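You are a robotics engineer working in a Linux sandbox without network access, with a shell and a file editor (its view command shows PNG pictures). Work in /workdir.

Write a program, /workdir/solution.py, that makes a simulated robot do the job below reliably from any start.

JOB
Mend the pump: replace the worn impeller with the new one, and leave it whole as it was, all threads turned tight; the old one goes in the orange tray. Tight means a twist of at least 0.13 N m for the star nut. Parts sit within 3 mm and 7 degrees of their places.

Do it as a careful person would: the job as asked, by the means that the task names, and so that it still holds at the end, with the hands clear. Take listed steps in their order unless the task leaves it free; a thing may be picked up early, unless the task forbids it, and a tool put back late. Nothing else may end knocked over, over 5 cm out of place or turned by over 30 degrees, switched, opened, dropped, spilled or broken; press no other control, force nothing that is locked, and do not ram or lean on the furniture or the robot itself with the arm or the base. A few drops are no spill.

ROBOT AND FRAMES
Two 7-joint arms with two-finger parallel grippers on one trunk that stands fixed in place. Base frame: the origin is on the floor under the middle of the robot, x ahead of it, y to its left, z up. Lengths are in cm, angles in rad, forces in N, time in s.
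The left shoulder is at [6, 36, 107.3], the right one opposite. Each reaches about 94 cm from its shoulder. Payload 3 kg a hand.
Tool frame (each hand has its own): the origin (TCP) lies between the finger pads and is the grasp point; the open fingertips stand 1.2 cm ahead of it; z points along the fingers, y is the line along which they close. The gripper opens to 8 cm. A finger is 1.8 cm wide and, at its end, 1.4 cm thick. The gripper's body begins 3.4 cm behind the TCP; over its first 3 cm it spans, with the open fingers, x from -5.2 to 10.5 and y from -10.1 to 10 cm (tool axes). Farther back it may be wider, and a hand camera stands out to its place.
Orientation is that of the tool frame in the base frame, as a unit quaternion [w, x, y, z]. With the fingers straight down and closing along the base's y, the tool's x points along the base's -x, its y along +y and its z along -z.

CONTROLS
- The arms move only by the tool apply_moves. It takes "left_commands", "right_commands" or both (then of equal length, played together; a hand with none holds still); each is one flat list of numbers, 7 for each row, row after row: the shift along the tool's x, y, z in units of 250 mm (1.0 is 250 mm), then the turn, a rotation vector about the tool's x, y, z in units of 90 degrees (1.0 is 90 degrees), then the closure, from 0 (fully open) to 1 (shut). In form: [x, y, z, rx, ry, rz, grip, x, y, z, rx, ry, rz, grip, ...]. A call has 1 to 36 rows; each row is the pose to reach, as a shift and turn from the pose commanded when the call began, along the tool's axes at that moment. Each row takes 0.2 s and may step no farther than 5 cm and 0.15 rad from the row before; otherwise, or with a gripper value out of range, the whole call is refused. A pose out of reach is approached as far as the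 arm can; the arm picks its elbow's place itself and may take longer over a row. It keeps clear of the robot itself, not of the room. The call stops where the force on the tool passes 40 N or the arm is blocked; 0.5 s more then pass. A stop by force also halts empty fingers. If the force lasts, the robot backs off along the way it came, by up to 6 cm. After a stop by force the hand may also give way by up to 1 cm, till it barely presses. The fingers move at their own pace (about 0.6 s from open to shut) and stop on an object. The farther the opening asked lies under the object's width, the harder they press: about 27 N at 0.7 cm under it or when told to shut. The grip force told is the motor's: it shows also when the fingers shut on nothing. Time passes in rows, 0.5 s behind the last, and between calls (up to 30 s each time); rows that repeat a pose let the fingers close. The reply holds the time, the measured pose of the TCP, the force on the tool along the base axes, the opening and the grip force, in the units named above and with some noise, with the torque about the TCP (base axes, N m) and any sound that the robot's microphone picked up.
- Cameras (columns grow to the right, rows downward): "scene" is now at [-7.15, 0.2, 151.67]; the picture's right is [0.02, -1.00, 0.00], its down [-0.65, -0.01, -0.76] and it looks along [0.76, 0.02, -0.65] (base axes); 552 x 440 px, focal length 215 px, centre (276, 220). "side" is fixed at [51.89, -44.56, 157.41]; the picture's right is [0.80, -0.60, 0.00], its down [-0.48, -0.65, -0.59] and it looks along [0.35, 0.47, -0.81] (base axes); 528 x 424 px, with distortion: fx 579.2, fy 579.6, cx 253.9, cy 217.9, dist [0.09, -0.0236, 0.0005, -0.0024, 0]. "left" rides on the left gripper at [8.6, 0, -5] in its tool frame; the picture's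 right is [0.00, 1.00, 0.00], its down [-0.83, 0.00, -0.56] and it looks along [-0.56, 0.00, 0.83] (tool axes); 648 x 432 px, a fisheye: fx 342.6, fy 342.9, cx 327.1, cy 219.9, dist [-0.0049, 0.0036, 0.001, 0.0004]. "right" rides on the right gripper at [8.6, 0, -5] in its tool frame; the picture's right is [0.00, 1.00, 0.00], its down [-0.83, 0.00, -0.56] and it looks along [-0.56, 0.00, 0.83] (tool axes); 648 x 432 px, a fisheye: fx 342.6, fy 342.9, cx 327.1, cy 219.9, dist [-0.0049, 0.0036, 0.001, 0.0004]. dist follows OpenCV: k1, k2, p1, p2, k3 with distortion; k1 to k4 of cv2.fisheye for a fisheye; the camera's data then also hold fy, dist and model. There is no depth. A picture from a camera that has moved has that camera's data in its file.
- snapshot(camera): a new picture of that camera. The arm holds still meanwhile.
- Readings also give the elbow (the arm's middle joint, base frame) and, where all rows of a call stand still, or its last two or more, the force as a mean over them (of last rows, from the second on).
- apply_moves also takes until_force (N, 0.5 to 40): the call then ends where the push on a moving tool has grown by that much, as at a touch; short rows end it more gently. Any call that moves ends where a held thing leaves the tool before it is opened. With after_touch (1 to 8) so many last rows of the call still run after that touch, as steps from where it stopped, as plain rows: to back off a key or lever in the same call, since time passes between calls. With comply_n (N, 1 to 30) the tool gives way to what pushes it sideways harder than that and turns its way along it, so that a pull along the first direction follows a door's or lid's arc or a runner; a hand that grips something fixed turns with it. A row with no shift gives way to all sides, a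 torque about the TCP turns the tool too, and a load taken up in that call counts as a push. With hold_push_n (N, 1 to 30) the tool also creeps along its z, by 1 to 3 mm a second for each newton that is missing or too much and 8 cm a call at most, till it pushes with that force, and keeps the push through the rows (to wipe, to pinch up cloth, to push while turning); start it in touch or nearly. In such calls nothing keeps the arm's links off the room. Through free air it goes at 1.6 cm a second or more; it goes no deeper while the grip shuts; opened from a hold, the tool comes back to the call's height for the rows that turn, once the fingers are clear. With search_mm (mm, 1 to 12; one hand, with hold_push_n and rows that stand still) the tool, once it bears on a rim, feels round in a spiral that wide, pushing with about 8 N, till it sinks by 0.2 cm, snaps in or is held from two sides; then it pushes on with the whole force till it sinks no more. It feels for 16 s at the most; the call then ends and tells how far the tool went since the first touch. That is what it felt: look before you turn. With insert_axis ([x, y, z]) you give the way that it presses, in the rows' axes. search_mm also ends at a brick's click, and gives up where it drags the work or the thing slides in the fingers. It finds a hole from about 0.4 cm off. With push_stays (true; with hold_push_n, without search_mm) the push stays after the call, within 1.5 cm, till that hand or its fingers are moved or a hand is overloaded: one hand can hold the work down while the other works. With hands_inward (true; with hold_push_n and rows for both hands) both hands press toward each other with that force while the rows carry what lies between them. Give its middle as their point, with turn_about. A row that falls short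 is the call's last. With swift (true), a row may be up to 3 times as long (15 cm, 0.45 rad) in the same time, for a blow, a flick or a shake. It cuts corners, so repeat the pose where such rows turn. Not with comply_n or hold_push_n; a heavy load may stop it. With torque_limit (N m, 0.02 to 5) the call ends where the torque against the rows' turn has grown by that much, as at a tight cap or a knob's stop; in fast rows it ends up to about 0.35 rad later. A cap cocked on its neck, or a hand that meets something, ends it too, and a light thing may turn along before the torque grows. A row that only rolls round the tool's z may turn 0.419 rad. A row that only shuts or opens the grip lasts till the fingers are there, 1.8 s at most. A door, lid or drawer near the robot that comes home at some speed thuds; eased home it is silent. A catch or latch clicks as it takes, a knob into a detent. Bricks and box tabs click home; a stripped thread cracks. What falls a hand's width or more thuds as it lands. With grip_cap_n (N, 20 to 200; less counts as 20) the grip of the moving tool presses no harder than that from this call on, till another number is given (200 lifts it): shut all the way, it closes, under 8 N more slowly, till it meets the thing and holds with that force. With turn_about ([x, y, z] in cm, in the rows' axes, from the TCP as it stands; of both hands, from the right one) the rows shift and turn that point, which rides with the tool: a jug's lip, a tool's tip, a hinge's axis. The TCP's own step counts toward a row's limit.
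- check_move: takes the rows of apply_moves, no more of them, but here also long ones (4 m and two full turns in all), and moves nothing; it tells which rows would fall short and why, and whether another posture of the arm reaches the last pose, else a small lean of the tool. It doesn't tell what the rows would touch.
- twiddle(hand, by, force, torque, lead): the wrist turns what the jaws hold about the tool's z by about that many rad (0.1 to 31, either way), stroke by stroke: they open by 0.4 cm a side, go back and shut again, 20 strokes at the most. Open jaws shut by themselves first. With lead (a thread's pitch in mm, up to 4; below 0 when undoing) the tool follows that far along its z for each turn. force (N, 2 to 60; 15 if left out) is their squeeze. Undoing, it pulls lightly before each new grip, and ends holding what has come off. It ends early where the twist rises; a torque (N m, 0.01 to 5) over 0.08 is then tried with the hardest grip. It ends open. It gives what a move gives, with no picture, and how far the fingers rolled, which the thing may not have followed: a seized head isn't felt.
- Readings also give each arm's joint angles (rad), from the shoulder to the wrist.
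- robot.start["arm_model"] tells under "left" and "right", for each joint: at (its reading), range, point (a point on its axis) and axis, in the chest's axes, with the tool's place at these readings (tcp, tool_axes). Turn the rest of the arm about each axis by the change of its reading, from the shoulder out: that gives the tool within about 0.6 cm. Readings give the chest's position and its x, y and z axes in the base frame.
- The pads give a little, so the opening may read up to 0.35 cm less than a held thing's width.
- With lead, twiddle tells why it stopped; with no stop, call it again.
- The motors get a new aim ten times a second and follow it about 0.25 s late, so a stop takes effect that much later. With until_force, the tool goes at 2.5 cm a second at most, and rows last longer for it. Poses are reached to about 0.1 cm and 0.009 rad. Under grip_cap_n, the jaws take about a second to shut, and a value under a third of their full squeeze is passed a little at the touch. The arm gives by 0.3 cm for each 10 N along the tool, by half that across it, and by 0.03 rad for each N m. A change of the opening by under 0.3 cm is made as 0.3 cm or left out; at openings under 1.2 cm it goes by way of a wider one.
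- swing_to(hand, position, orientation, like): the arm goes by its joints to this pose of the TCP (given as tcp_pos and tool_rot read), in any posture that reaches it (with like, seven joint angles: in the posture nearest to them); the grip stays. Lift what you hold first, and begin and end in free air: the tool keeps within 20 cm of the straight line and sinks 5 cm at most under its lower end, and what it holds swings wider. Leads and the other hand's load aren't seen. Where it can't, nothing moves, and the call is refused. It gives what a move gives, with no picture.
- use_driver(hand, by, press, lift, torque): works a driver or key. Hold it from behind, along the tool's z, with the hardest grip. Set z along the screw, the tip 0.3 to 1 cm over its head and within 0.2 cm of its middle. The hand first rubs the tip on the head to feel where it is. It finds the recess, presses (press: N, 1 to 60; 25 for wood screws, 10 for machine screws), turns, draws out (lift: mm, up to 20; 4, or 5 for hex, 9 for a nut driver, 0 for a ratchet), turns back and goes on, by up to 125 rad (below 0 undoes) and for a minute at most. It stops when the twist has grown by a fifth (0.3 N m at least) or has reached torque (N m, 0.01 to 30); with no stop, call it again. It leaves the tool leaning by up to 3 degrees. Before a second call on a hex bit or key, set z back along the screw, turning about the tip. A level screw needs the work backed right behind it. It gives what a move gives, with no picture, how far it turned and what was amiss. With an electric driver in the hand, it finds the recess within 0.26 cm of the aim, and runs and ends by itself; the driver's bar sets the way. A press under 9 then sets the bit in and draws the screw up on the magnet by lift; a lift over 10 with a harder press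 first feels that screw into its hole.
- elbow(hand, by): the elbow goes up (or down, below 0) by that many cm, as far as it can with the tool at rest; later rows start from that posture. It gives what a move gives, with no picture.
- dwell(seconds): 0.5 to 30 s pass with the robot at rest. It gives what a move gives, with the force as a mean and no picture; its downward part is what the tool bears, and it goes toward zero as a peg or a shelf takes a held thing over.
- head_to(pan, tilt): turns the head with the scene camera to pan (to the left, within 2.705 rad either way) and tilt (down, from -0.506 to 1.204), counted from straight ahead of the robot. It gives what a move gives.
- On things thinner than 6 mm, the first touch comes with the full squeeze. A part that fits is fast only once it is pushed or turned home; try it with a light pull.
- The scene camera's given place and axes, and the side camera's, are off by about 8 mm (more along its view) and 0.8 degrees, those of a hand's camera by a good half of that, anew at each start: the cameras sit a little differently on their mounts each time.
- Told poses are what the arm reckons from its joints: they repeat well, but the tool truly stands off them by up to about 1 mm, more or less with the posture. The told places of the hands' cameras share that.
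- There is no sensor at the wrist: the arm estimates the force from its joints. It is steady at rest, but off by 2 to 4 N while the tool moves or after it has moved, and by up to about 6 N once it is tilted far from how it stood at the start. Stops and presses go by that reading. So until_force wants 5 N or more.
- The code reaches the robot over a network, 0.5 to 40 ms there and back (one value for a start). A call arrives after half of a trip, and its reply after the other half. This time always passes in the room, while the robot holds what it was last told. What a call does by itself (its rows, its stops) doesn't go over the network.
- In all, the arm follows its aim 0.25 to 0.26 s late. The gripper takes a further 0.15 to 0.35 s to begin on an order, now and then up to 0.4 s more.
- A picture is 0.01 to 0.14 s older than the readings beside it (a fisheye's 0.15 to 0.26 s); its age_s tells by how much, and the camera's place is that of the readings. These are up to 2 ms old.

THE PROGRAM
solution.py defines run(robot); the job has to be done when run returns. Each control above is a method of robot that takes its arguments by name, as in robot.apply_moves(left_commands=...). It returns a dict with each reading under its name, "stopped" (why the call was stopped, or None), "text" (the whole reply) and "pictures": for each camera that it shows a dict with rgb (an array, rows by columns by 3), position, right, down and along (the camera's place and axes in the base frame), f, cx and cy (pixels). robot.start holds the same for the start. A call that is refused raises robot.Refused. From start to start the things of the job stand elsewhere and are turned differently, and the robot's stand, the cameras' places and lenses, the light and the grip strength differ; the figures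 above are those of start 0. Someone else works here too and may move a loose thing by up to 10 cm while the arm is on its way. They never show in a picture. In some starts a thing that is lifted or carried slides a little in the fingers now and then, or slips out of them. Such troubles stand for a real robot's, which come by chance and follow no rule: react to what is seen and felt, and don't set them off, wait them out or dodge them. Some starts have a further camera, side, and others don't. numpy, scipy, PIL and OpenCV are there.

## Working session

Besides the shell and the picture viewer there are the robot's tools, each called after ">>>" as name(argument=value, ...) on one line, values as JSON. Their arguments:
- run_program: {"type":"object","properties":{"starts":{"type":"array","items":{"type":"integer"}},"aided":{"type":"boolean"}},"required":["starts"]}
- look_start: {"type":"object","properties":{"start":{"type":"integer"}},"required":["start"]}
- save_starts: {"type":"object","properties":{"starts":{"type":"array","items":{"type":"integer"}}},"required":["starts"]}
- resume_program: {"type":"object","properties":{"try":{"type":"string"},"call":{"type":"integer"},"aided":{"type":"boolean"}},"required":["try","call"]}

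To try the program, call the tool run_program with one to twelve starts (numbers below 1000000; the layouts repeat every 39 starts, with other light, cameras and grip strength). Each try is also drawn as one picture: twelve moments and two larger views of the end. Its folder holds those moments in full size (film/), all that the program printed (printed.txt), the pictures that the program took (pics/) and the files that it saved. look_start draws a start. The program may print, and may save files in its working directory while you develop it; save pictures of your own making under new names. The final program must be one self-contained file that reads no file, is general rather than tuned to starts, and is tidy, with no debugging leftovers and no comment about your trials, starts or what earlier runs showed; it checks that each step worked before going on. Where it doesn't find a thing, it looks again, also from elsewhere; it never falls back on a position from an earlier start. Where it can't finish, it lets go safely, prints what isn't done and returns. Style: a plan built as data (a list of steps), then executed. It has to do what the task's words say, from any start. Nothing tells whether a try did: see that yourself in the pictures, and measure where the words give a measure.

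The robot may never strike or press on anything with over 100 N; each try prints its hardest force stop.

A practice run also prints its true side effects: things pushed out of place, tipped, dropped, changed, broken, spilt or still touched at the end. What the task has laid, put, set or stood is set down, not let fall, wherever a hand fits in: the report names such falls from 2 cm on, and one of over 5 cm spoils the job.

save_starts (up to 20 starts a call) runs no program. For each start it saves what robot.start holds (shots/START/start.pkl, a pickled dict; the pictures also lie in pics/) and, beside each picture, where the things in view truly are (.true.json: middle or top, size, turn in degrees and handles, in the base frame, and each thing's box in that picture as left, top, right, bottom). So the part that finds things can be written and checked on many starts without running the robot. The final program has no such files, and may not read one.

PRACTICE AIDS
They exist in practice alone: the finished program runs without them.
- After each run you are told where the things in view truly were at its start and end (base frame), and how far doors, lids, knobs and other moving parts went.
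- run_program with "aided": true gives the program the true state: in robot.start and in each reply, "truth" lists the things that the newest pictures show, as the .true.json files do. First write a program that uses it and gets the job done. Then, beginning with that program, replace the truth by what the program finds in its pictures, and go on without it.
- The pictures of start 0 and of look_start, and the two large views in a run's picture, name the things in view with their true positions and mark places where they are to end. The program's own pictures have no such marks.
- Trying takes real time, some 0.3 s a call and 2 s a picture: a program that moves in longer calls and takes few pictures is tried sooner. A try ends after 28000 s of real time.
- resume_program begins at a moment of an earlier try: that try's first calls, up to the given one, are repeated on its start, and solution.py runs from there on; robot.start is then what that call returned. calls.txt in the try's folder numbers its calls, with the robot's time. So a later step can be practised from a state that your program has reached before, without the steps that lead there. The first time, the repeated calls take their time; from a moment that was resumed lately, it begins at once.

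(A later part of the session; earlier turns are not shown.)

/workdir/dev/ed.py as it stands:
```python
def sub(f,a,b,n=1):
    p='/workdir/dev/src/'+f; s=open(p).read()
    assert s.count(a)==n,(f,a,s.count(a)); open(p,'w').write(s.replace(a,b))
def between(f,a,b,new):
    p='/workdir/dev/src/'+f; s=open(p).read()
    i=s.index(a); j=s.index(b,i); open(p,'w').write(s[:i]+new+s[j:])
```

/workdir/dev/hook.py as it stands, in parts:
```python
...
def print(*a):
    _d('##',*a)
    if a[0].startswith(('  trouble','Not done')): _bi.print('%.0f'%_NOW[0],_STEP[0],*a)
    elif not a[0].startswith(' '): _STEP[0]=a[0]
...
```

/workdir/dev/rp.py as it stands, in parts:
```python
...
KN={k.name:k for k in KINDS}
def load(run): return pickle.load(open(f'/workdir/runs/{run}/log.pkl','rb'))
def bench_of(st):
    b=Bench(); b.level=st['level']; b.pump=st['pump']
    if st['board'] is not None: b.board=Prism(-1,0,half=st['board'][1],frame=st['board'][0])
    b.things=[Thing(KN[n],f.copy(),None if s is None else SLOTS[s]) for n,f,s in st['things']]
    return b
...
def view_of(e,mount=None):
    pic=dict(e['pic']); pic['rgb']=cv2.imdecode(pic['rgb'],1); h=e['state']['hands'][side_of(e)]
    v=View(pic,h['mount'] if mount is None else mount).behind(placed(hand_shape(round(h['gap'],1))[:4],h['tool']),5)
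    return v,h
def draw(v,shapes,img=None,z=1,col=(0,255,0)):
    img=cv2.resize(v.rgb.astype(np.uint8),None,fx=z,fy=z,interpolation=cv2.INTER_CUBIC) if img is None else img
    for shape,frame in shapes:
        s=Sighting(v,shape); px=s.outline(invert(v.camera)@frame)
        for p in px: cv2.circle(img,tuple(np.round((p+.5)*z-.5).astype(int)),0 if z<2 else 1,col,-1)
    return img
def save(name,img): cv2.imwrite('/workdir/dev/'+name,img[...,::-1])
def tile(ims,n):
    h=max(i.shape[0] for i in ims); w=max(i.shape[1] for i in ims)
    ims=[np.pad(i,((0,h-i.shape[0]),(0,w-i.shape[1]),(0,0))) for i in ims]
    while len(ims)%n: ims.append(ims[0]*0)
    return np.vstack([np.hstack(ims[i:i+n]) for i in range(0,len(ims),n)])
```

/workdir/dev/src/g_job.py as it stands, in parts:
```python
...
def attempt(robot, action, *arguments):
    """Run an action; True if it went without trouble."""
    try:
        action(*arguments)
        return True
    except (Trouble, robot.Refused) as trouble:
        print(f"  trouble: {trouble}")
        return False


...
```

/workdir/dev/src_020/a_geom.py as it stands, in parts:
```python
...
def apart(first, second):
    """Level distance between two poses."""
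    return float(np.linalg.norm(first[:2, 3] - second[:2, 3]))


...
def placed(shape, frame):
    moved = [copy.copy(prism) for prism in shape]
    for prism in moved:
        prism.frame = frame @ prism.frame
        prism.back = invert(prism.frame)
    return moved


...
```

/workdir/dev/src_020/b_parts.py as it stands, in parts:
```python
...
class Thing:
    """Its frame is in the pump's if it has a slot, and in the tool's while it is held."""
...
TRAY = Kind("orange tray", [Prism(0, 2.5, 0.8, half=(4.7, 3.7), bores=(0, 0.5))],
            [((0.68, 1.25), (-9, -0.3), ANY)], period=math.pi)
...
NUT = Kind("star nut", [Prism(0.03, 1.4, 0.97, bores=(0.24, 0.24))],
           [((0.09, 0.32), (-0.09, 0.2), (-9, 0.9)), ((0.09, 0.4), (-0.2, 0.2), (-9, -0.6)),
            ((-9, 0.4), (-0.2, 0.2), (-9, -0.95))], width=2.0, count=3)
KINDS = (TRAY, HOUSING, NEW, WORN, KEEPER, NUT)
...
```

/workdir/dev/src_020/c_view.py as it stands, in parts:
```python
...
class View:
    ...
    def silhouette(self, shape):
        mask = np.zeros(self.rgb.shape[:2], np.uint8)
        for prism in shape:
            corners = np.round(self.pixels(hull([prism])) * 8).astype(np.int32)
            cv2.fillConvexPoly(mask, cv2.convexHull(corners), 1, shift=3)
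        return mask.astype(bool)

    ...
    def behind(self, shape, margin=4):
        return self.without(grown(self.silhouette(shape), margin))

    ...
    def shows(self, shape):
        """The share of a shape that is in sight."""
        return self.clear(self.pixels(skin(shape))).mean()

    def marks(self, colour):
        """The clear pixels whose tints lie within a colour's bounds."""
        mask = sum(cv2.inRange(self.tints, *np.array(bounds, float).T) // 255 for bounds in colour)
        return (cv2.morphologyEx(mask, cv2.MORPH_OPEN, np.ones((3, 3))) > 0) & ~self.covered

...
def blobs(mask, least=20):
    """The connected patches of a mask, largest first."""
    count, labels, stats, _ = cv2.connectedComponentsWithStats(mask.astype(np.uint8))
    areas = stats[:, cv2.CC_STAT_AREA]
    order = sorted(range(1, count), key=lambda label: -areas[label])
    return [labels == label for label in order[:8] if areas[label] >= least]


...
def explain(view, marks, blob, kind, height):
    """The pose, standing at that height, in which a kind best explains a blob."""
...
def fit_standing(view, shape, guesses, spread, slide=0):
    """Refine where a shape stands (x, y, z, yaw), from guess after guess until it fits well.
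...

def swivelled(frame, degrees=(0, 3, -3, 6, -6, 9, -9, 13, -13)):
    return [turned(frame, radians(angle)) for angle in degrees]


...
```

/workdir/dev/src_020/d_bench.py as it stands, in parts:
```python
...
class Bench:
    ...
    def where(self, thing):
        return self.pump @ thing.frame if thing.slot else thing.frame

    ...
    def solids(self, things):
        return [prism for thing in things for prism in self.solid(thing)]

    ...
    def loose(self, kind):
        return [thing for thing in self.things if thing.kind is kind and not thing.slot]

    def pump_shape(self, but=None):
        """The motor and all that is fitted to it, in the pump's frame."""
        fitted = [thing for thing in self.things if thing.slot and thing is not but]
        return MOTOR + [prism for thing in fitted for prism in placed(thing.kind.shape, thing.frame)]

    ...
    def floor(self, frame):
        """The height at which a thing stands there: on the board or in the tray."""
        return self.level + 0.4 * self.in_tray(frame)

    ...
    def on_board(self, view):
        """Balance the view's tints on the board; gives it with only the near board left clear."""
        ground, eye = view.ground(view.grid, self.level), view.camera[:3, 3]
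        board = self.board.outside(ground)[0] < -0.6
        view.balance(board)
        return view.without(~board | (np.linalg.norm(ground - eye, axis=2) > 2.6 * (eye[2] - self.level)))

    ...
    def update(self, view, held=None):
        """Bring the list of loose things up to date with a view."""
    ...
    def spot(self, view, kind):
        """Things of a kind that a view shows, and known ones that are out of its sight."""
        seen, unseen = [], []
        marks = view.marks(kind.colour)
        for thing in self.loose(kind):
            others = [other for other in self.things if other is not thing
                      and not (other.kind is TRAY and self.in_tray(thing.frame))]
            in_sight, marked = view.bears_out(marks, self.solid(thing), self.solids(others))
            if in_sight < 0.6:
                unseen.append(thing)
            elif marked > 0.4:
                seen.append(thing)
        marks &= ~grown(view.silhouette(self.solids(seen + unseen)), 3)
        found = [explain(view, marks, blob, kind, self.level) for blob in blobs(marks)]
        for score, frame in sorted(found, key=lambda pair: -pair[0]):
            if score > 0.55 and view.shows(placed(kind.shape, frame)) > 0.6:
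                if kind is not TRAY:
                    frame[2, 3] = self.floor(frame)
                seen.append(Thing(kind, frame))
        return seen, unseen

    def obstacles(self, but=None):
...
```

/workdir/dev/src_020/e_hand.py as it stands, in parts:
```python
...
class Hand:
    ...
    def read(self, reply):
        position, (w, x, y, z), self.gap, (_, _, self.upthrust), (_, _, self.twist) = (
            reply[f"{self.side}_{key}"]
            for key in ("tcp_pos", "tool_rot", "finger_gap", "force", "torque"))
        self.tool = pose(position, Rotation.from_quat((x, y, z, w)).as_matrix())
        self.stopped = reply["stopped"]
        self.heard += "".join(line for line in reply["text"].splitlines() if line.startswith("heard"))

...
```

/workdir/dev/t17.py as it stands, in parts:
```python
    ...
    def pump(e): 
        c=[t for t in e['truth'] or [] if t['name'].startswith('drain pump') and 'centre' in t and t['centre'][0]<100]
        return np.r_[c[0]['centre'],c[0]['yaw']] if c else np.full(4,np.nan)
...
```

```bash
cd /workdir; python3 - <<'E'
exec(open('/workdir/dev/rp.py').read())
ims=[]
for run,i in (('024_start205',316),('024_start208',314)):
    e=load(run)['log'][i-1]; v,h=view_of(e); b=bench_of(e['state'])
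    vv=b.on_board(v).behind(placed(b.pump_shape(),b.pump),6)
    m=vv.marks(NUT.colour)
    b.update(v)
    img=draw(v,[(t.kind.shape,b.where(t)) for t in b.things if t.kind is NUT])
    ims.append(img); o=v.rgb.astype(np.uint8).copy(); o[vv.covered]//=3; o[m]=(255,0,255); ims.append(o)
save('v.png',tile(ims,2))
E
```

```text
(no output)
```

View /workdir/dev/v.png

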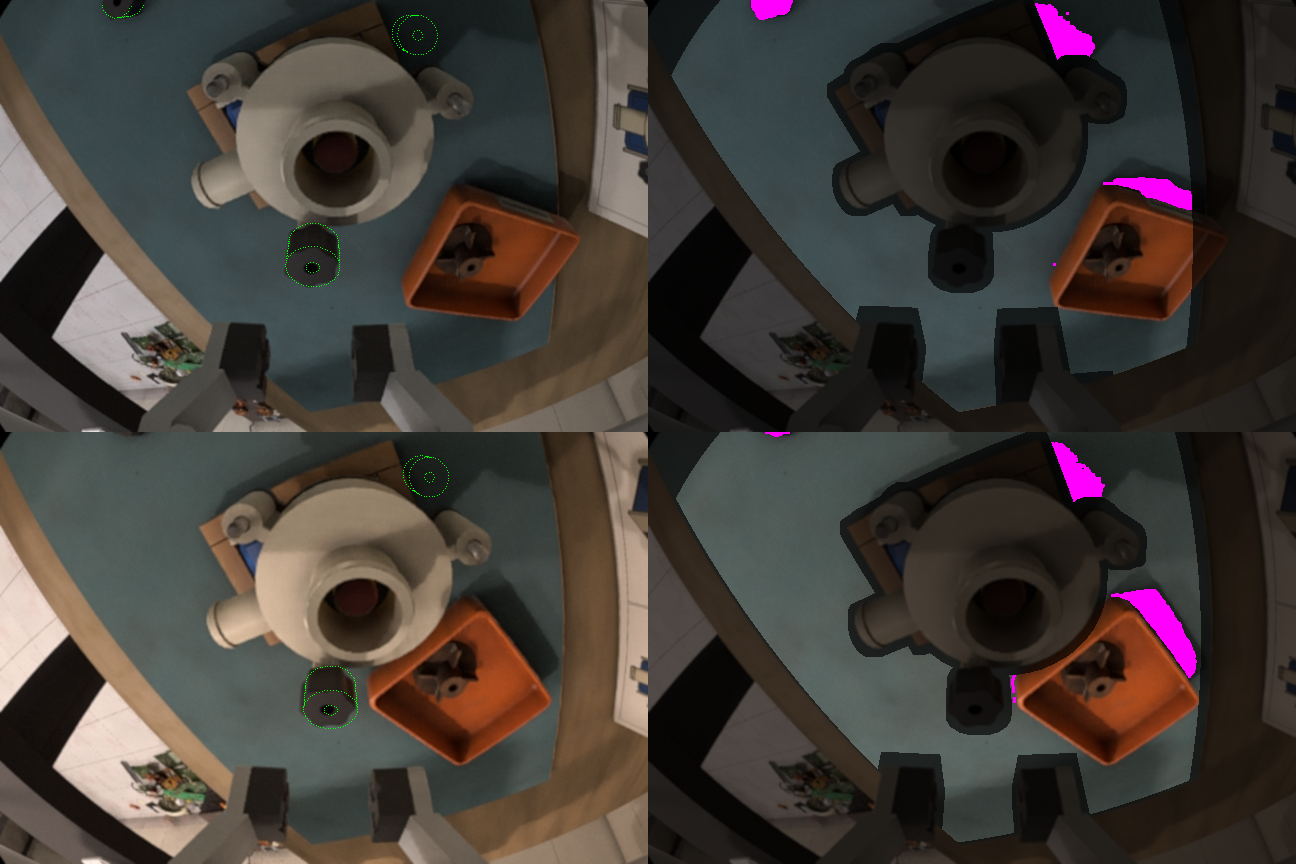

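```bash
cd /workdir; cat > dev/t26.py <<'E'
# new detections of every kind in logged pictures, labelled by the program's later-confirmed list / truth
exec(open('/workdir/dev/rp.py').read())
out=[]
for run in sys.argv[2:]:
    L=load(run)['log']
    for i,e in enumerate(L):
        if e['name']!='snapshot' or e['state']['pump'] is None or not e['state']['hands'][0]['cal']: continue
        v,h=view_of(e); b=bench_of(e['state'])
        if h['load']: v=v.behind(placed(KN[h['load'][0]].shape,h['tool']@h['load'][1]),8)
        known=[t.frame for t in b.loose(NUT)]
        tr=[np.array(t['centre']) for t in (e.get('truth') or []) if t['name']=='star nut']
        vv=b.on_board(v).behind(placed(b.pump_shape(),b.pump),6)
        for kind in KINDS[1:-1]:
            seen,_=b.spot(vv,kind); vv=vv.behind(b.solids(seen),2)
        b.things=[t for t in b.things if t.slot or t.kind is not NUT]
        marks=vv.marks(NUT.colour)
        for blob in blobs(marks):
            score,frame=explain(vv,marks,blob,NUT,b.level)
            if score>0.55 and vv.shows(placed(NUT.shape,frame))>0.6:
                share,fr=fit_standing(vv,NUT.shape,[frame],(0.5,0.5,0.001,1e-4),0)
                sil=vv.silhouette(placed(NUT.shape,frame))&~vv.covered
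                d=min([apart(frame,k) for k in known]+[np.linalg.norm(t[:2]-frame[:2,3]) for t in tr]+[99])
                out.append(dict(run=run,i=i+1,score=score,share=share,tint=np.median(vv.tints[sil],axis=0),d=d,dist=np.linalg.norm(vv.camera[:3,3]-frame[:3,3]),at=frame[:2,3]-b.pump[:2,3],sd=vv.tints[sil].std(0)))
pickle.dump(out,open(sys.argv[1],'wb')); print(len(out))
E
(timeout 570 python3 dev/t26.py /tmp/n1.pkl $(ls runs | grep ^024) &  timeout 570 python3 dev/t26.py /tmp/n2.pkl $(ls runs | grep ^020) ; wait)
```

```text
701
747
```

```bash
cd /workdir; python3 - <<'E'
import pickle,numpy as np
O=pickle.load(open('/tmp/n1.pkl','rb'))+pickle.load(open('/tmp/n2.pkl','rb'))
T=[o for o in O if o['d']<1.5]; F=[o for o in O if o['d']>=1.5]
print(len(T),len(F))
for k in ('score','share'): print(k,np.percentile([o[k] for o in T],[0,0.5,1,2,5,10,50]).round(2))
for j in range(3): print('tint',j,np.percentile([o['tint'][j] for o in T],[0,1,5,50,95,99,100]).round(2))
for o in F: print('F',o['run'],o['i'],'sc %.2f sh %.2f d %.1f dist %.0f'%(o['score'],o['share'],o['d'],o['dist']),o['tint'].round(2),o['at'].round(1))
for o in sorted(T,key=lambda o:o['share'])[:25]: print('T',o['run'],o['i'],'sc %.2f sh %.2f d %.1f dist %.0f'%(o['score'],o['share'],o['d'],o['dist']),o['tint'].round(2),o['at'].round(1))
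E
```

```text
1438 10
score [0.65 0.74 0.76 0.78 0.81 0.82 0.87]
share [0.4  0.48 0.51 0.54 0.57 0.61 0.77]
tint 0 [0.06 0.1  0.13 0.18 0.22 0.22 0.23]
tint 1 [-0.05 -0.03 -0.03 -0.01 -0.    0.    0.01]
tint 2 [-1.49 -1.21 -0.99 -0.61 -0.43 -0.33  0.03]
F 024_start205 316 sc 0.61 sh 0.00 d 10.2 dist 18 [-0.03 -0.05 -1.05] [5.  1.5]
F 024_start205 319 sc 0.77 sh 0.94 d 10.2 dist 42 [ 0.17 -0.02 -0.59] [ 4.8 11.7]
F 024_start205 443 sc 0.65 sh 0.00 d 99.0 dist 18 [-0.02 -0.05 -1.06] [5.1 1.3]
F 024_start205 443 sc 0.56 sh 0.31 d 99.0 dist 23 [ 0.01 -0.07 -1.18] [ 8.4 -9.6]
F 024_start206 285 sc 0.78 sh 0.98 d 5.4 dist 42 [ 0.17 -0.02 -0.52] [ 3.8 11.4]
F 024_start207 152 sc 0.81 sh 0.87 d 5.9 dist 37 [ 0.2  -0.01 -0.49] [-9.8  5.7]
F 024_start208 314 sc 0.66 sh 0.00 d 9.4 dist 18 [ 0.   -0.06 -1.05] [4.8 1.5]
F 024_start208 317 sc 0.78 sh 0.96 d 9.5 dist 42 [ 0.17 -0.02 -0.58] [ 5. 11.]
F 020_start152 346 sc 0.67 sh 0.00 d 7.4 dist 21 [-0.03 -0.04 -1.07] [4.9 1.7]
F 020_start152 501 sc 0.66 sh 0.00 d 1.8 dist 21 [-0.02 -0.04 -1.1 ] [5.  1.7]
T 024_start201 187 sc 0.65 sh 0.40 d 1.0 dist 20 [ 0.15  0.01 -1.17] [-3.  11.2]
T 024_start205 338 sc 0.86 sh 0.41 d 0.2 dist 19 [ 0.21 -0.05 -0.85] [ 4.9 11.5]
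T 024_start209 269 sc 0.83 sh 0.42 d 0.2 dist 12 [ 0.21 -0.02 -0.5 ] [-7.1 11.6]
T 020_start141 231 sc 0.76 sh 0.43 d 0.2 dist 12 [ 0.21 -0.02 -0.35] [-4.3 11.7]
T 020_start146 68 sc 0.82 sh 0.44 d 0.1 dist 13 [ 0.18 -0.01 -0.71] [ 1.3 10.3]
T 020_start151 154 sc 0.83 sh 0.45 d 0.1 dist 11 [ 0.21 -0.   -0.5 ] [-0.6 11.1]
T 024_start194 154 sc 0.82 sh 0.47 d 0.2 dist 11 [ 0.22 -0.01 -0.54] [-0.5 10.9]
T 020_start153 270 sc 0.80 sh 0.48 d 0.2 dist 11 [ 0.22 -0.02 -0.58] [-1.1 14.9]
T 024_start208 266 sc 0.88 sh 0.49 d 0.1 dist 13 [ 0.19 -0.03 -0.71] [-1.  10.9]
T 020_start146 187 sc 0.82 sh 0.49 d 0.0 dist 12 [ 0.2  -0.01 -0.49] [-0.3 14.6]
T 020_start141 68 sc 0.86 sh 0.49 d 0.1 dist 15 [ 0.18 -0.02 -0.63] [ 1.7 10.2]
T 020_start146 267 sc 0.73 sh 0.50 d 0.1 dist 11 [ 0.21 -0.   -0.66] [-0.3 14.6]
T 024_start205 154 sc 0.79 sh 0.50 d 0.2 dist 11 [ 0.22 -0.   -0.51] [-1.1 11.8]
T 024_start205 154 sc 0.87 sh 0.50 d 0.1 dist 13 [ 0.2  -0.03 -0.67] [ 4.8 11.7]
T 024_start204 267 sc 0.86 sh 0.51 d 0.1 dist 13 [ 0.21 -0.01 -0.52] [-7.4 11. ]
T 024_start203 267 sc 0.79 sh 0.51 d 0.2 dist 12 [ 0.22 -0.01 -0.49] [-1.8 14.9]
T 020_start152 68 sc 0.80 sh 0.51 d 0.1 dist 13 [ 0.18 -0.02 -0.92] [-1.3 10.7]
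T 020_start146 187 sc 0.80 sh 0.51 d 0.1 dist 11 [ 0.21  0.01 -0.46] [ 1.2 10.3]
T 024_start202 68 sc 0.85 sh 0.52 d 0.1 dist 14 [ 0.21 -0.02 -0.66] [ 0.8 10.5]
T 020_start146 193 sc 0.80 sh 0.52 d 0.0 dist 13 [ 0.2  -0.01 -0.47] [-0.3 14.6]
T 020_start146 267 sc 0.82 sh 0.52 d 0.1 dist 13 [ 0.18 -0.01 -0.74] [ 1.2 10.3]
T 020_start146 345 sc 0.88 sh 0.52 d 0.1 dist 13 [ 0.2  -0.01 -0.62] [-4.8 11.6]
T 024_start200 68 sc 0.90 sh 0.52 d 0.1 dist 14 [ 0.2  -0.03 -0.75] [-1.  11.5]
T 020_start146 231 sc 0.82 sh 0.53 d 0.1 dist 12 [ 0.21  0.   -0.46] [ 1.3 10.3]
T 024_start207 311 sc 0.82 sh 0.53 d 0.2 dist 12 [ 0.22 -0.01 -0.52] [-7.6 11.3]
```

```bash
cd /workdir; python3 - <<'E'
exec(open('/workdir/dev/ed.py').read())
sub('d_bench.py','''            if score > 0.55 and view.shows(placed(kind.shape, frame)) > 0.6:
                if kind is not TRAY:
                    frame[2, 3] = self.floor(frame)
                seen.append(Thing(kind, frame))
''','''            if score > 0.55 and view.shows(placed(kind.shape, frame)) > 0.6:
                if kind is not TRAY:
                    frame[2, 3] = self.floor(frame)
                if kind is not NUT or not is_shadow(view, kind.shape, frame):
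                    seen.append(Thing(kind, frame))
''')
sub('c_view.py','''def swivelled(''','''def is_shadow(view, shape, frame):
    """Whether a dark patch lacks the edges that a shape standing there would have."""
    return fit_standing(view, shape, [frame], (0.5, 0.5, 0.001, 1e-4))[0] < 0.33


def swivelled(''')
E
grep -l "slipped\|has slid" runs/01[5-9]*/debug.txt runs/02*/debug.txt | while read f; do r=$(basename $(dirname $f)); grep -n "slipped\|has slid" $f | while IFS=: read n rest; do echo "$r $(echo $rest | cut -c1-60) <- $(sed -n "$((n-1))p" $f | cut -c1-110)"; done; done; cat dev/t18.py
```

```text
016_start1 529.2 ## trouble: the new impeller has slipped out of the fi <-   529.2   212 l n19 [67.59, -1.56, 87.03] yaw -30 lean 0 gap 0.0 F [-3.5, -1.1, 0.5]  stopped in row 6 (left h
016_start1 572.8 ## trouble: the keeper has slipped out of the fingers <-   572.8   239 l n15 [64.59, 21.1, 82.64] yaw -10 lean 0 gap 0.0 F [-2.6, -1.1, -1.6]  stopped in row 3 (left h
016_start25 536.8 ## trouble: the keeper has slipped out of the fingers <-   536.8   206 l n9 [81.78, 10.97, 86.44] yaw -60 lean 11 gap 2.48 F [0.0, -0.5, 0.2]  
017_start41 550.2 ## trouble: the keeper has slid in the fingers <-   550.2   229 l n3 [77.04, 10.87, 84.75] yaw -20 lean 0 gap 1.32 F [-0.3, 1.1, 1.5]  
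017_start41 586.3 ## trouble: the keeper has slid in the fingers <-   586.3   252 l n3 [77.13, 10.98, 84.74] yaw -20 lean 0 gap 1.35 F [-1.1, -1.2, 2.0]  
017_start57 773.3 ## trouble: the star nut has slid in the fingers <-   773.3   339 l n3 [74.7, -2.19, 85.67] yaw -100 lean 0 gap 2.01 F [0.2, -0.8, 2.1]  
017_start57 929.2 ## trouble: the star nut has slid in the fingers <-   929.2   403 l n3 [74.68, 4.35, 85.72] yaw -30 lean 0 gap 2.01 F [-0.5, 0.3, 0.7]  
017_start57 963.9 ## trouble: the star nut has slid in the fingers <-   963.9   426 l n3 [74.58, 4.29, 85.66] yaw -30 lean 0 gap 2.01 F [0.5, 0.4, -0.1]  
017_start57 1176.8 ## trouble: the star nut has slipped out of the finge <-  1176.8   530 l n3 [75.28, 12.56, 78.16] yaw -40 lean 11 gap 0.0 F [1.0, -1.6, -1.1]  stopped in row 3 (left h
018_start41 421.6 ## trouble: the star nut has slipped out of the finger <-   421.6   145 l n14 [81.85, 21.35, 79.49] yaw -80 lean 0 gap 0.0 F [-1.3, 0.6, 1.7]  stopped in row 14 (left h
018_start57 172.4 ## trouble: the star nut has slipped out of the finger <-   172.4   59 l n15 [75.27, 12.54, 86.02] yaw -50 lean 0 gap 0.0 F [-0.2, -1.1, -0.1]  stopped in row 10 (left 
018_start67 737.9 ## trouble: the housing has slipped out of the fingers <-   737.9   328 l n18 [76.17, 21.79, 86.89] yaw -10 lean 0 gap 0.0 F [0.0, 2.0, 1.0]  stopped in row 4 (left han
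018_start67 971.5 ## trouble: the star nut has slipped out of the finger <-   971.5   472 l n15 [76.05, 11.38, 85.47] yaw -60 lean 0 gap 0.0 F [-1.1, 0.4, 1.0]  stopped in row 10 (left h
019_start131 625.0 ## trouble: the star nut has slipped out of the finger <-   625.0   268 l n16 [76.17, 16.44, 86.98] yaw -61 lean 0 gap 0.0 F [-0.7, 0.8, 0.0]  stopped in row 6 (left ha
019_start133 548.8 ## trouble: the keeper has slipped out of the fingers <-   548.8   234 l n14 [72.4, 14.18, 86.17] yaw -16 lean 0 gap 0.0 F [-0.5, 1.2, -0.2]  stopped in row 9 (left ha
020_start143 588.4 ## trouble: the keeper has slipped out of the fingers <-   588.4   239 l n20 [67.32, 5.47, 86.09] yaw -20 lean 0 gap 0.0 F [-3.7, 0.5, 0.6]  stopped in row 11 (left ha
020_start143 938.6 ## trouble: the star nut has slipped out of the finger <-   938.6   391 l n20 [81.26, 8.12, 84.45] yaw -32 lean 22 gap 0.0 F [-1.5, 2.0, -1.7]  stopped in row 12 (left 
024_start206 660.4 ## trouble: the star nut has slipped out of the finger <-   660.4   282 l n20 [80.63, 16.96, 87.09] yaw 30 lean 0 gap 0.0 F [0.9, -1.3, -0.3]  stopped in row 11 (left h
024_start207 443.0 ## trouble: the star nut has slipped out of the finger <-   443.0   149 l n20 [70.76, 17.28, 87.2] yaw -10 lean 22 gap 0.0 F [-0.8, 2.5, 1.0]  stopped in row 18 (left h
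024_start207 467.1 ## trouble: the housing has slipped out of the fingers <-   467.1   164 l n9 [80.06, 29.67, 88.93] yaw -0 lean 11 gap 0.0 F [-0.1, 1.5, -1.3]  stopped in row 1 (left ha
import pickle,sys,glob,numpy as np
# slips and moves by others
for f in sorted(sum((glob.glob(f'/workdir/runs/{p}_*/log.pkl') for p in sys.argv[1:]),[])):
    L=pickle.load(open(f,'rb'))['log']; run=f.split('/')[-2]; prev=None
    for i,e in enumerate(L):
        if not e['truth'] or 'left_tcp_pos' not in e: continue
        T=[t for t in e['truth'] if 'centre' in t]
        if prev is not None:
            tcps=[np.array(x[s+'_tcp_pos']) for x in (e,pe) for s in ('left','right') if x[s+'_grasp_force']>10 and x[s+'_finger_gap']>0.3]
            slip='left the tool' in (e.get('stopped') or '')
            for t in T:
                same=[p for p in prev if p['name']==t['name']]
                if not same or len(same)!=len([x for x in T if x['name']==t['name']]): continue
                if min(np.linalg.norm(np.array(p['centre'])-t['centre']) for p in same)<0.4: continue
                old=[p for p in same if min(np.linalg.norm(np.array(p['centre'])-x['centre']) for x in T if x['name']==t['name'])>0.4]
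                if not old: continue
                held=any(np.linalg.norm(c-old[0]['centre'])<3.5 or np.linalg.norm(c-t['centre'])<3.5 for c in tcps)
                if slip or not held and np.linalg.norm(np.array(old[0]['centre'][:2])-t['centre'][:2])>0.4:
                    print(run,'%.0f'%e['t'],e['step'][:20],'SLIP' if slip else 'move',t['name'],old[0]['centre'],old[0]['yaw'],'->',t['centre'],t['yaw'],'tilt',t['tilt'],'tcp',e['left_tcp_pos'] if slip else '')
        prev=T; pe=e
```

```bash
cd /workdir; python3 - <<'E'
exec(open('/workdir/dev/ed.py').read())
sub('g_job.py','except (Trouble, robot.Refused) as trouble:','except (Trouble, robot.Refused, ArithmeticError, ValueError) as trouble:')
E
dev/build.sh; python3 - <<'E'
exec(open('/workdir/dev/rp.py').read())
for run,i in (('024_start205',316),('024_start208',314),('024_start205',319),('024_start206',285)):
    e=load(run)['log'][i-1]; v,h=view_of(e); b=bench_of(e['state']); b.update(v)
    print([(t.kind.name[:4],t.frame[:2,3].round().tolist()) for t in b.things if not t.slot])
E
```

```text
1545 solution.py
[('oran', [83.0, -4.0]), ('worn', [81.0, -2.0]), ('star', [70.0, 21.0]), ('star', [82.0, 23.0])]
[('oran', [81.0, -2.0]), ('worn', [80.0, 0.0]), ('star', [70.0, 22.0]), ('star', [82.0, 22.0])]
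[('oran', [83.0, -4.0]), ('worn', [81.0, -2.0]), ('star', [70.0, 21.0]), ('star', [82.0, 23.0])]
[('oran', [81.0, -14.0]), ('worn', [80.0, -11.0]), ('star', [78.0, 22.0]), ('star', [67.0, 16.0]), ('star', [81.0, 17.0])]
```

>>> run_program(starts=[211,212,213,214,215,216,217,218,219,220,221,222])

```text
start 211: the program ran to its end; ended at 1193 s after 532 calls; force stops 0; side effects: none; picture: runs/025_start211/film.png
truly, at the start (base frame, cm): new impeller middle [76.4, 3.0, 76.1], turned 86.0 degrees; pump housing middle [76.5, 11.0, 82.0], turned -90.0 degrees; star nut middle [81.2, 11.0, 83.1], turned -90.0 degrees; star nut middle [74.6, 14.4, 83.1], turned -90.0 degrees; star nut middle [74.6, 7.5, 83.1], turned -90.0 degrees; pump scrap top [81.5, -8.5, 75.5], turned -90.0 degrees; drain pump motor middle [77.1, 11.0, 79.2], turned -90.0 degrees; pump job board middle [74.5, 11.0, 75.5], turned -90.0 degrees; orange tray middle [81.5, -8.5, 76.3], turned -90.0 degrees
truly, at the end (base frame, cm): new impeller middle [77.1, 11.0, 80.7], turned 149.0 degrees; pump housing middle [76.6, 11.0, 82.0], turned -91.0 degrees; impeller keeper middle [77.1, 10.9, 82.4], turned -95.0 degrees; star nut middle [81.3, 10.9, 83.1], turned -66.0 degrees; star nut middle [74.7, 14.4, 83.1], turned -54.0 degrees; star nut middle [74.6, 7.5, 83.1], turned 61.0 degrees; worn impeller middle [81.6, -8.4, 76.5], turned -62.0 degrees; pump scrap top [81.5, -8.5, 75.5], turned -90.0 degrees
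end t=1193 real=2725 cpu=100 rss=203

start 212: the program ran to its end; ended at 1218 s after 504 calls; force stops 0; side effects: none; picture: runs/025_start212/film.png
truly, at the start (base frame, cm): new impeller middle [69.7, -8.3, 76.1], turned -131.0 degrees; pump housing middle [81.5, 11.0, 82.0], turned -90.0 degrees; star nut middle [86.2, 11.0, 83.1], turned -90.0 degrees; star nut middle [79.6, 14.4, 83.1], turned -90.0 degrees; star nut middle [79.6, 7.5, 83.1], turned -90.0 degrees; pump scrap top [87.7, 0.6, 75.5], turned -3.0 degrees
truly, at the end (base frame, cm): new impeller middle [82.0, 10.9, 80.7], turned -101.0 degrees; pump housing middle [81.6, 10.9, 82.0], turned -91.0 degrees; impeller keeper middle [82.0, 10.9, 82.4], turned -97.0 degrees; star nut middle [86.2, 10.9, 83.1], turned -70.0 degrees; star nut middle [79.6, 14.4, 83.1], turned -62.0 degrees; star nut middle [79.6, 7.5, 83.1], turned 58.0 degrees; worn impeller middle [85.1, -0.7, 76.5], turned -50.0 degrees; pump scrap top [87.7, 0.5, 75.5], turned -3.0 degrees
318 take off star nut 3   trouble: the star nut is not as it should be
329 take off star nut 3   trouble: the star nut is not as it should be
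end t=1218 real=2782 cpu=108 rss=207

start 213: the program ran to its end; ended at 442 s after 158 calls; force stops 0; side effects: none; picture: runs/025_start213/film.png
truly, at the start (base frame, cm): new impeller middle [71.6, -18.8, 76.1], turned -134.0 degrees; pump housing middle [76.5, 1.0, 82.0], turned -90.0 degrees; star nut middle [81.2, 1.0, 83.1], turned -90.0 degrees; star nut middle [74.6, 4.4, 83.1], turned -90.0 degrees; star nut middle [74.6, -2.4, 83.1], turned -90.0 degrees; pump scrap top [83.0, -14.0, 75.5], turned 132.0 degrees
truly, at the end (base frame, cm): new impeller middle [71.6, -18.8, 76.1], turned -134.0 degrees; pump housing middle [76.4, 1.0, 82.0], turned -90.0 degrees; impeller keeper middle [76.9, 1.0, 82.4], turned -90.0 degrees; star nut middle [81.1, 1.0, 83.1], turned -90.0 degrees; star nut middle [68.9, 10.9, 75.8], turned -20.0 degrees; star nut middle [74.8, 12.3, 75.8], turned 25.0 degrees; pump scrap top [83.0, -14.0, 75.5], turned 132.0 degrees
313 take off star nut 3   trouble: the star nut is not as it should be
331 take off star nut 3   trouble: the star nut is not as it should be
352 take off star nut 3   trouble: the star nut is not as it should be
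370 take off star nut 3   trouble: the star nut is not as it should be
395 take off star nut 3   trouble: the star nut is not as it should be
419 take off star nut 3   trouble: the star nut is not as it should be
419 take off star nut 3 Not done: take off star nut 3; take off the housing; pull off the keeper; put the worn impeller in the tray; put on the new impeller; press on the keeper; put on the housing; screw on star nut 1; screw on star nut 2; screw on star nut 3; go over star nut 1 again; go over star nut 2 again; go over star nut 3 again; check the work
end t=442 real=1114 cpu=100 rss=193

start 214: the program ran to its end; ended at 1140 s after 491 calls; force stops 0; side effects: none; picture: runs/025_start214/film.png
truly, at the start (base frame, cm): new impeller middle [67.5, -8.1, 76.1], turned -4.0 degrees; pump housing middle [76.5, 11.0, 82.0], turned -90.0 degrees; star nut middle [81.2, 11.0, 83.1], turned -90.0 degrees; star nut middle [74.6, 14.4, 83.1], turned -90.0 degrees; star nut middle [74.6, 7.5, 83.1], turned -90.0 degrees; pump scrap top [80.6, -1.5, 75.5], turned 177.0 degrees; drain pump motor middle [77.1, 11.0, 79.2], turned -90.0 degrees; pump job board middle [74.5, 11.0, 75.5], turned -90.0 degrees
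truly, at the end (base frame, cm): new impeller middle [76.9, 10.9, 80.7], turned 29.0 degrees; pump housing middle [76.4, 10.9, 82.0], turned -91.0 degrees; impeller keeper middle [76.9, 10.9, 82.4], turned -96.0 degrees; star nut middle [74.6, 14.4, 83.1], turned -61.0 degrees; star nut middle [81.1, 10.9, 83.1], turned -144.0 degrees; star nut middle [74.5, 7.5, 83.1], turned 35.0 degrees; worn impeller middle [78.4, -1.3, 76.5], turned -121.0 degrees; pump scrap top [80.5, -1.6, 75.5], turned 177.0 degrees
end t=1140 real=2651 cpu=98 rss=206

start 215: the program ran to its end; ended at 1222 s after 587 calls; force stops 0; side effects: none; picture: runs/025_start215/film.png
truly, at the start (base frame, cm): new impeller middle [69.6, -8.5, 76.1], turned -20.0 degrees; pump housing middle [76.5, 11.0, 82.0], turned -90.0 degrees; impeller keeper middle [77.0, 11.0, 82.4], turned -90.0 degrees; star nut middle [81.2, 11.0, 83.1], turned -90.0 degrees; star nut middle [74.6, 14.4, 83.1], turned -90.0 degrees; star nut middle [74.6, 7.5, 83.1], turned -90.0 degrees; pump scrap top [82.1, -4.8, 75.5], turned -112.0 degrees; drain pump motor middle [77.1, 11.0, 79.2], turned -90.0 degrees; pump job board middle [74.5, 11.0, 75.5], turned -90.0 degrees
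truly, at the end (base frame, cm): new impeller middle [76.9, 10.9, 80.7], turned 10.0 degrees; pump housing middle [76.5, 10.9, 82.0], turned -91.0 degrees; impeller keeper middle [77.0, 10.9, 82.4], turned -96.0 degrees; star nut middle [81.2, 10.8, 83.1], turned 53.0 degrees; star nut middle [74.6, 14.4, 83.1], turned -14.0 degrees; star nut middle [74.5, 7.5, 83.1], turned -78.0 degrees; worn impeller middle [80.8, -4.4, 76.5], turned -121.0 degrees; pump scrap top [82.0, -4.9, 75.5], turned -112.0 degrees
end t=1222 real=2886 cpu=96 rss=206

start 216: the program ran to its end; ended at 1168 s after 496 calls; force stops 0; side effects: none; picture: runs/025_start216/film.png
truly, at the start (base frame, cm): new impeller middle [63.5, -7.9, 76.1], turned -101.0 degrees; pump housing middle [76.5, 1.0, 82.0], turned -90.0 degrees; impeller keeper middle [77.0, 1.0, 82.4], turned -90.0 degrees; star nut middle [81.2, 1.0, 83.1], turned -90.0 degrees; star nut middle [74.6, 4.4, 83.1], turned -90.0 degrees; star nut middle [74.6, -2.5, 83.1], turned -90.0 degrees; pump scrap top [80.6, -12.6, 75.5], turned 39.0 degrees; drain pump motor middle [77.1, 1.0, 79.2], turned -90.0 degrees; pump job board middle [74.5, 1.0, 75.5], turned -90.0 degrees; orange tray middle [80.6, -12.6, 76.3], turned 39.0 degrees
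truly, at the end (base frame, cm): new impeller middle [77.1, 1.0, 80.7], turned -69.0 degrees; pump housing middle [76.6, 1.0, 82.0], turned -91.0 degrees; impeller keeper middle [77.0, 1.0, 82.4], turned -51.0 degrees; star nut middle [81.2, 0.9, 83.1], turned -175.0 degrees; star nut middle [74.7, 4.4, 83.1], turned -71.0 degrees; star nut middle [74.6, -2.4, 83.1], turned -78.0 degrees; worn impeller middle [79.5, -11.6, 76.5], turned -60.0 degrees; pump scrap top [80.6, -12.6, 75.5], turned 39.0 degrees
584 press on the keeper   trouble: the keeper is not as it should be
end t=1168 real=2806 cpu=99 rss=199

start 217: the program ran to its end; ended at 1216 s after 553 calls; force stops 0; side effects: none; picture: runs/025_start217/film.png
truly, at the start (base frame, cm): new impeller middle [71.9, -9.1, 76.1], turned -112.0 degrees; pump housing middle [76.5, 6.0, 82.0], turned -90.0 degrees; impeller keeper middle [77.0, 6.0, 82.4], turned -90.0 degrees; star nut middle [81.2, 6.0, 83.1], turned -90.0 degrees; star nut middle [74.6, 9.4, 83.1], turned -90.0 degrees; star nut middle [74.6, 2.5, 83.1], turned -90.0 degrees; pump scrap top [83.4, -6.5, 75.5], turned 75.0 degrees; orange tray middle [83.4, -6.5, 76.3], turned 75.0 degrees; drain pump motor middle [77.1, 6.0, 79.2], turned -90.0 degrees; pump job board middle [74.5, 6.0, 75.5], turned -90.0 degrees
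truly, at the end (base frame, cm): new impeller middle [77.0, 5.9, 80.7], turned -88.0 degrees; pump housing middle [76.5, 5.9, 82.0], turned -91.0 degrees; impeller keeper middle [77.0, 5.9, 82.4], turned 145.0 degrees; star nut middle [81.2, 5.9, 83.1], turned -84.0 degrees; star nut middle [74.6, 9.4, 83.1], turned -178.0 degrees; star nut middle [74.5, 2.5, 83.1], turned -97.0 degrees; worn impeller middle [82.1, -6.2, 76.5], turned -41.0 degrees; pump scrap top [83.3, -6.6, 75.5], turned 75.0 degrees
585 press on the keeper   trouble: the keeper has slipped out of the fingers
end t=1216 real=2911 cpu=104 rss=207

start 218: the program ran to its end; ended at 1179 s after 500 calls; force stops 0; side effects: none; picture: runs/025_start218/film.png
truly, at the start (base frame, cm): new impeller middle [78.5, 2.9, 76.1], turned 91.0 degrees; pump housing middle [81.5, 16.0, 82.0], turned -90.0 degrees; star nut middle [86.2, 16.0, 83.1], turned -90.0 degrees; star nut middle [79.6, 19.4, 83.1], turned -90.0 degrees; star nut middle [79.6, 12.5, 83.1], turned -90.0 degrees; pump scrap top [88.4, 4.5, 75.5], turned 91.0 degrees; drain pump motor middle [82.1, 16.0, 79.2], turned -90.0 degrees; pump job board middle [79.5, 16.0, 75.5], turned -90.0 degrees; orange tray middle [88.4, 4.5, 76.3], turned 91.0 degrees
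truly, at the end (base frame, cm): new impeller middle [82.0, 15.9, 80.7], turned 144.0 degrees; pump housing middle [81.6, 15.9, 82.0], turned -91.0 degrees; impeller keeper middle [82.0, 15.9, 82.4], turned -84.0 degrees; star nut middle [79.7, 19.4, 83.1], turned -131.0 degrees; star nut middle [86.2, 15.9, 83.1], turned -56.0 degrees; star nut middle [79.6, 12.5, 83.1], turned 55.0 degrees; worn impeller middle [86.9, 4.4, 76.5], turned -42.0 degrees; pump scrap top [88.4, 4.4, 75.5], turned 91.0 degrees
end t=1179 real=2877 cpu=104 rss=194

start 219: the program ran to its end; ended at 1218 s after 564 calls; force stops 1, the hardest at 40 N; side effects: none; picture: runs/025_start219/film.png
truly, at the start (base frame, cm): new impeller middle [62.9, 7.5, 76.1], turned -116.0 degrees; pump housing middle [76.5, 11.0, 82.0], turned -90.0 degrees; star nut middle [81.2, 11.0, 83.1], turned -90.0 degrees; star nut middle [74.6, 14.4, 83.1], turned -90.0 degrees; star nut middle [74.6, 7.5, 83.1], turned -90.0 degrees; pump scrap top [81.5, -8.5, 75.5], turned -90.0 degrees; orange tray middle [81.5, -8.5, 76.3], turned -90.0 degrees; drain pump motor middle [77.1, 11.0, 79.2], turned -90.0 degrees; pump job board middle [74.5, 11.0, 75.5], turned -90.0 degrees
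truly, at the end (base frame, cm): new impeller middle [77.0, 10.9, 80.7], turned -81.0 degrees; pump housing middle [76.5, 10.9, 82.0], turned -91.0 degrees; impeller keeper middle [77.0, 10.9, 82.4], turned -97.0 degrees; star nut middle [74.6, 14.4, 83.1], turned 67.0 degrees; star nut middle [81.2, 10.9, 83.1], turned 25.0 degrees; star nut middle [74.5, 7.5, 83.1], turned -69.0 degrees; worn impeller middle [80.0, -6.2, 76.5], turned -141.0 degrees; pump scrap top [81.5, -8.6, 75.5], turned -90.0 degrees
end t=1218 real=2953 cpu=98 rss=192

start 220: the program ran to its end; ended at 747 s after 312 calls; force stops 0; side effects: none; picture: runs/025_start220/film.png
truly, at the start (base frame, cm): new impeller middle [69.8, -6.1, 76.1], turned 142.0 degrees; pump housing middle [81.5, 11.0, 82.0], turned -90.0 degrees; star nut middle [86.2, 11.0, 83.1], turned -90.0 degrees; star nut middle [79.6, 14.4, 83.1], turned -90.0 degrees; star nut middle [79.6, 7.5, 83.1], turned -90.0 degrees; pump scrap top [86.5, -8.5, 75.5], turned -90.0 degrees
truly, at the end (base frame, cm): new impeller middle [82.0, 10.9, 80.7], turned 172.0 degrees; pump housing middle [81.6, 10.9, 82.0], turned -90.0 degrees; impeller keeper middle [82.0, 11.0, 82.4], turned -93.0 degrees; star nut middle [78.2, 26.4, 75.8], turned -132.0 degrees; star nut middle [75.3, 21.8, 75.8], turned 1.0 degrees; star nut middle [80.3, 16.6, 75.8], turned 17.0 degrees; worn impeller middle [86.6, -8.3, 76.5], turned -88.0 degrees; pump scrap top [86.5, -8.5, 75.5], turned -90.0 degrees
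713 screw on star nut 1   trouble: neither hand can take the star nut there
720 screw on star nut 1   trouble: neither hand can take the star nut there
725 screw on star nut 1   trouble: neither hand can take the star nut there
729 screw on star nut 1   trouble: neither hand can take the star nut there
733 screw on star nut 1   trouble: neither hand can take the star nut there
737 screw on star nut 1   trouble: neither hand can take the star nut there
737 screw on star nut 1 Not done: screw on star nut 1; screw on star nut 2; screw on star nut 3; go over star nut 1 again; go over star nut 2 again; go over star nut 3 again; check the work
end t=747 real=1704 cpu=78 rss=204

start 221: the program ran to its end; ended at 1216 s after 536 calls; force stops 0; side effects: none; picture: runs/025_start221/film.png
truly, at the start (base frame, cm): new impeller middle [68.2, -18.1, 76.1], turned 103.0 degrees; pump housing middle [76.5, 1.0, 82.0], turned -90.0 degrees; impeller keeper middle [77.0, 1.0, 82.4], turned -90.0 degrees; star nut middle [81.2, 1.0, 83.1], turned -90.0 degrees; star nut middle [74.6, 4.4, 83.1], turned -90.0 degrees; star nut middle [74.6, -2.4, 83.1], turned -90.0 degrees; pump scrap top [80.6, -14.4, 75.5], turned -81.0 degrees; orange tray middle [80.6, -14.4, 76.3], turned -81.0 degrees; drain pump motor middle [77.1, 1.0, 79.2], turned -90.0 degrees; pump job board middle [74.5, 1.0, 75.5], turned -90.0 degrees
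truly, at the end (base frame, cm): new impeller middle [77.1, 1.1, 80.7], turned 86.0 degrees; pump housing middle [76.6, 1.1, 82.0], turned -90.0 degrees; impeller keeper middle [77.0, 1.1, 82.4], turned -104.0 degrees; star nut middle [81.2, 1.1, 83.1], turned 173.0 degrees; star nut middle [74.6, 4.5, 83.1], turned -75.0 degrees; star nut middle [74.6, -2.3, 83.1], turned -56.0 degrees; worn impeller middle [78.8, -12.2, 76.5], turned -62.0 degrees; pump scrap top [80.6, -14.3, 75.5], turned -81.0 degrees
924 screw on star nut 3   trouble: the star nut is not as it should be
end t=1216 real=2876 cpu=105 rss=195

start 222: the program ran to its end; ended at 381 s after 157 calls; force stops 0; side effects: none; picture: runs/025_start222/film.png
truly, at the start (base frame, cm): new impeller middle [68.9, -2.0, 76.1], turned 130.0 degrees; pump housing middle [81.5, 16.0, 82.0], turned -90.0 degrees; star nut middle [86.2, 16.0, 83.1], turned -90.0 degrees; star nut middle [79.6, 19.4, 83.1], turned -90.0 degrees; star nut middle [79.6, 12.5, 83.1], turned -90.0 degrees; pump scrap top [86.3, 3.1, 75.5], turned -101.0 degrees; orange tray middle [86.3, 3.1, 76.3], turned -101.0 degrees; drain pump motor middle [82.1, 16.0, 79.2], turned -90.0 degrees
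truly, at the end (base frame, cm): new impeller middle [68.9, -2.0, 76.1], turned 130.0 degrees; pump housing middle [81.5, 16.0, 82.0], turned -90.0 degrees; star nut middle [86.2, 16.0, 83.1], turned -90.0 degrees; star nut middle [74.1, 26.5, 75.8], turned -22.0 degrees; star nut middle [80.0, 26.6, 75.8], turned 15.0 degrees; pump scrap top [86.3, 3.1, 75.5], turned -101.0 degrees
313 take off star nut 3   trouble: the star nut is not as it should be
324 take off star nut 3   trouble: the star nut is not as it should be
336 take off star nut 3   trouble: the star nut is not as it should be
348 take off star nut 3   trouble: the star nut is not as it should be
359 take off star nut 3   trouble: the star nut is not as it should be
372 take off star nut 3   trouble: the star nut is not as it should be
372 take off star nut 3 Not done: take off star nut 3; take off the housing; pull off the keeper; put the worn impeller in the tray; put on the new impeller; press on the keeper; put on the housing; screw on star nut 1; screw on star nut 2; screw on star nut 3; go over star nut 1 again; go over star nut 2 again; go over star nut 3 again; check the work
end t=381 real=962 cpu=38 rss=192
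```

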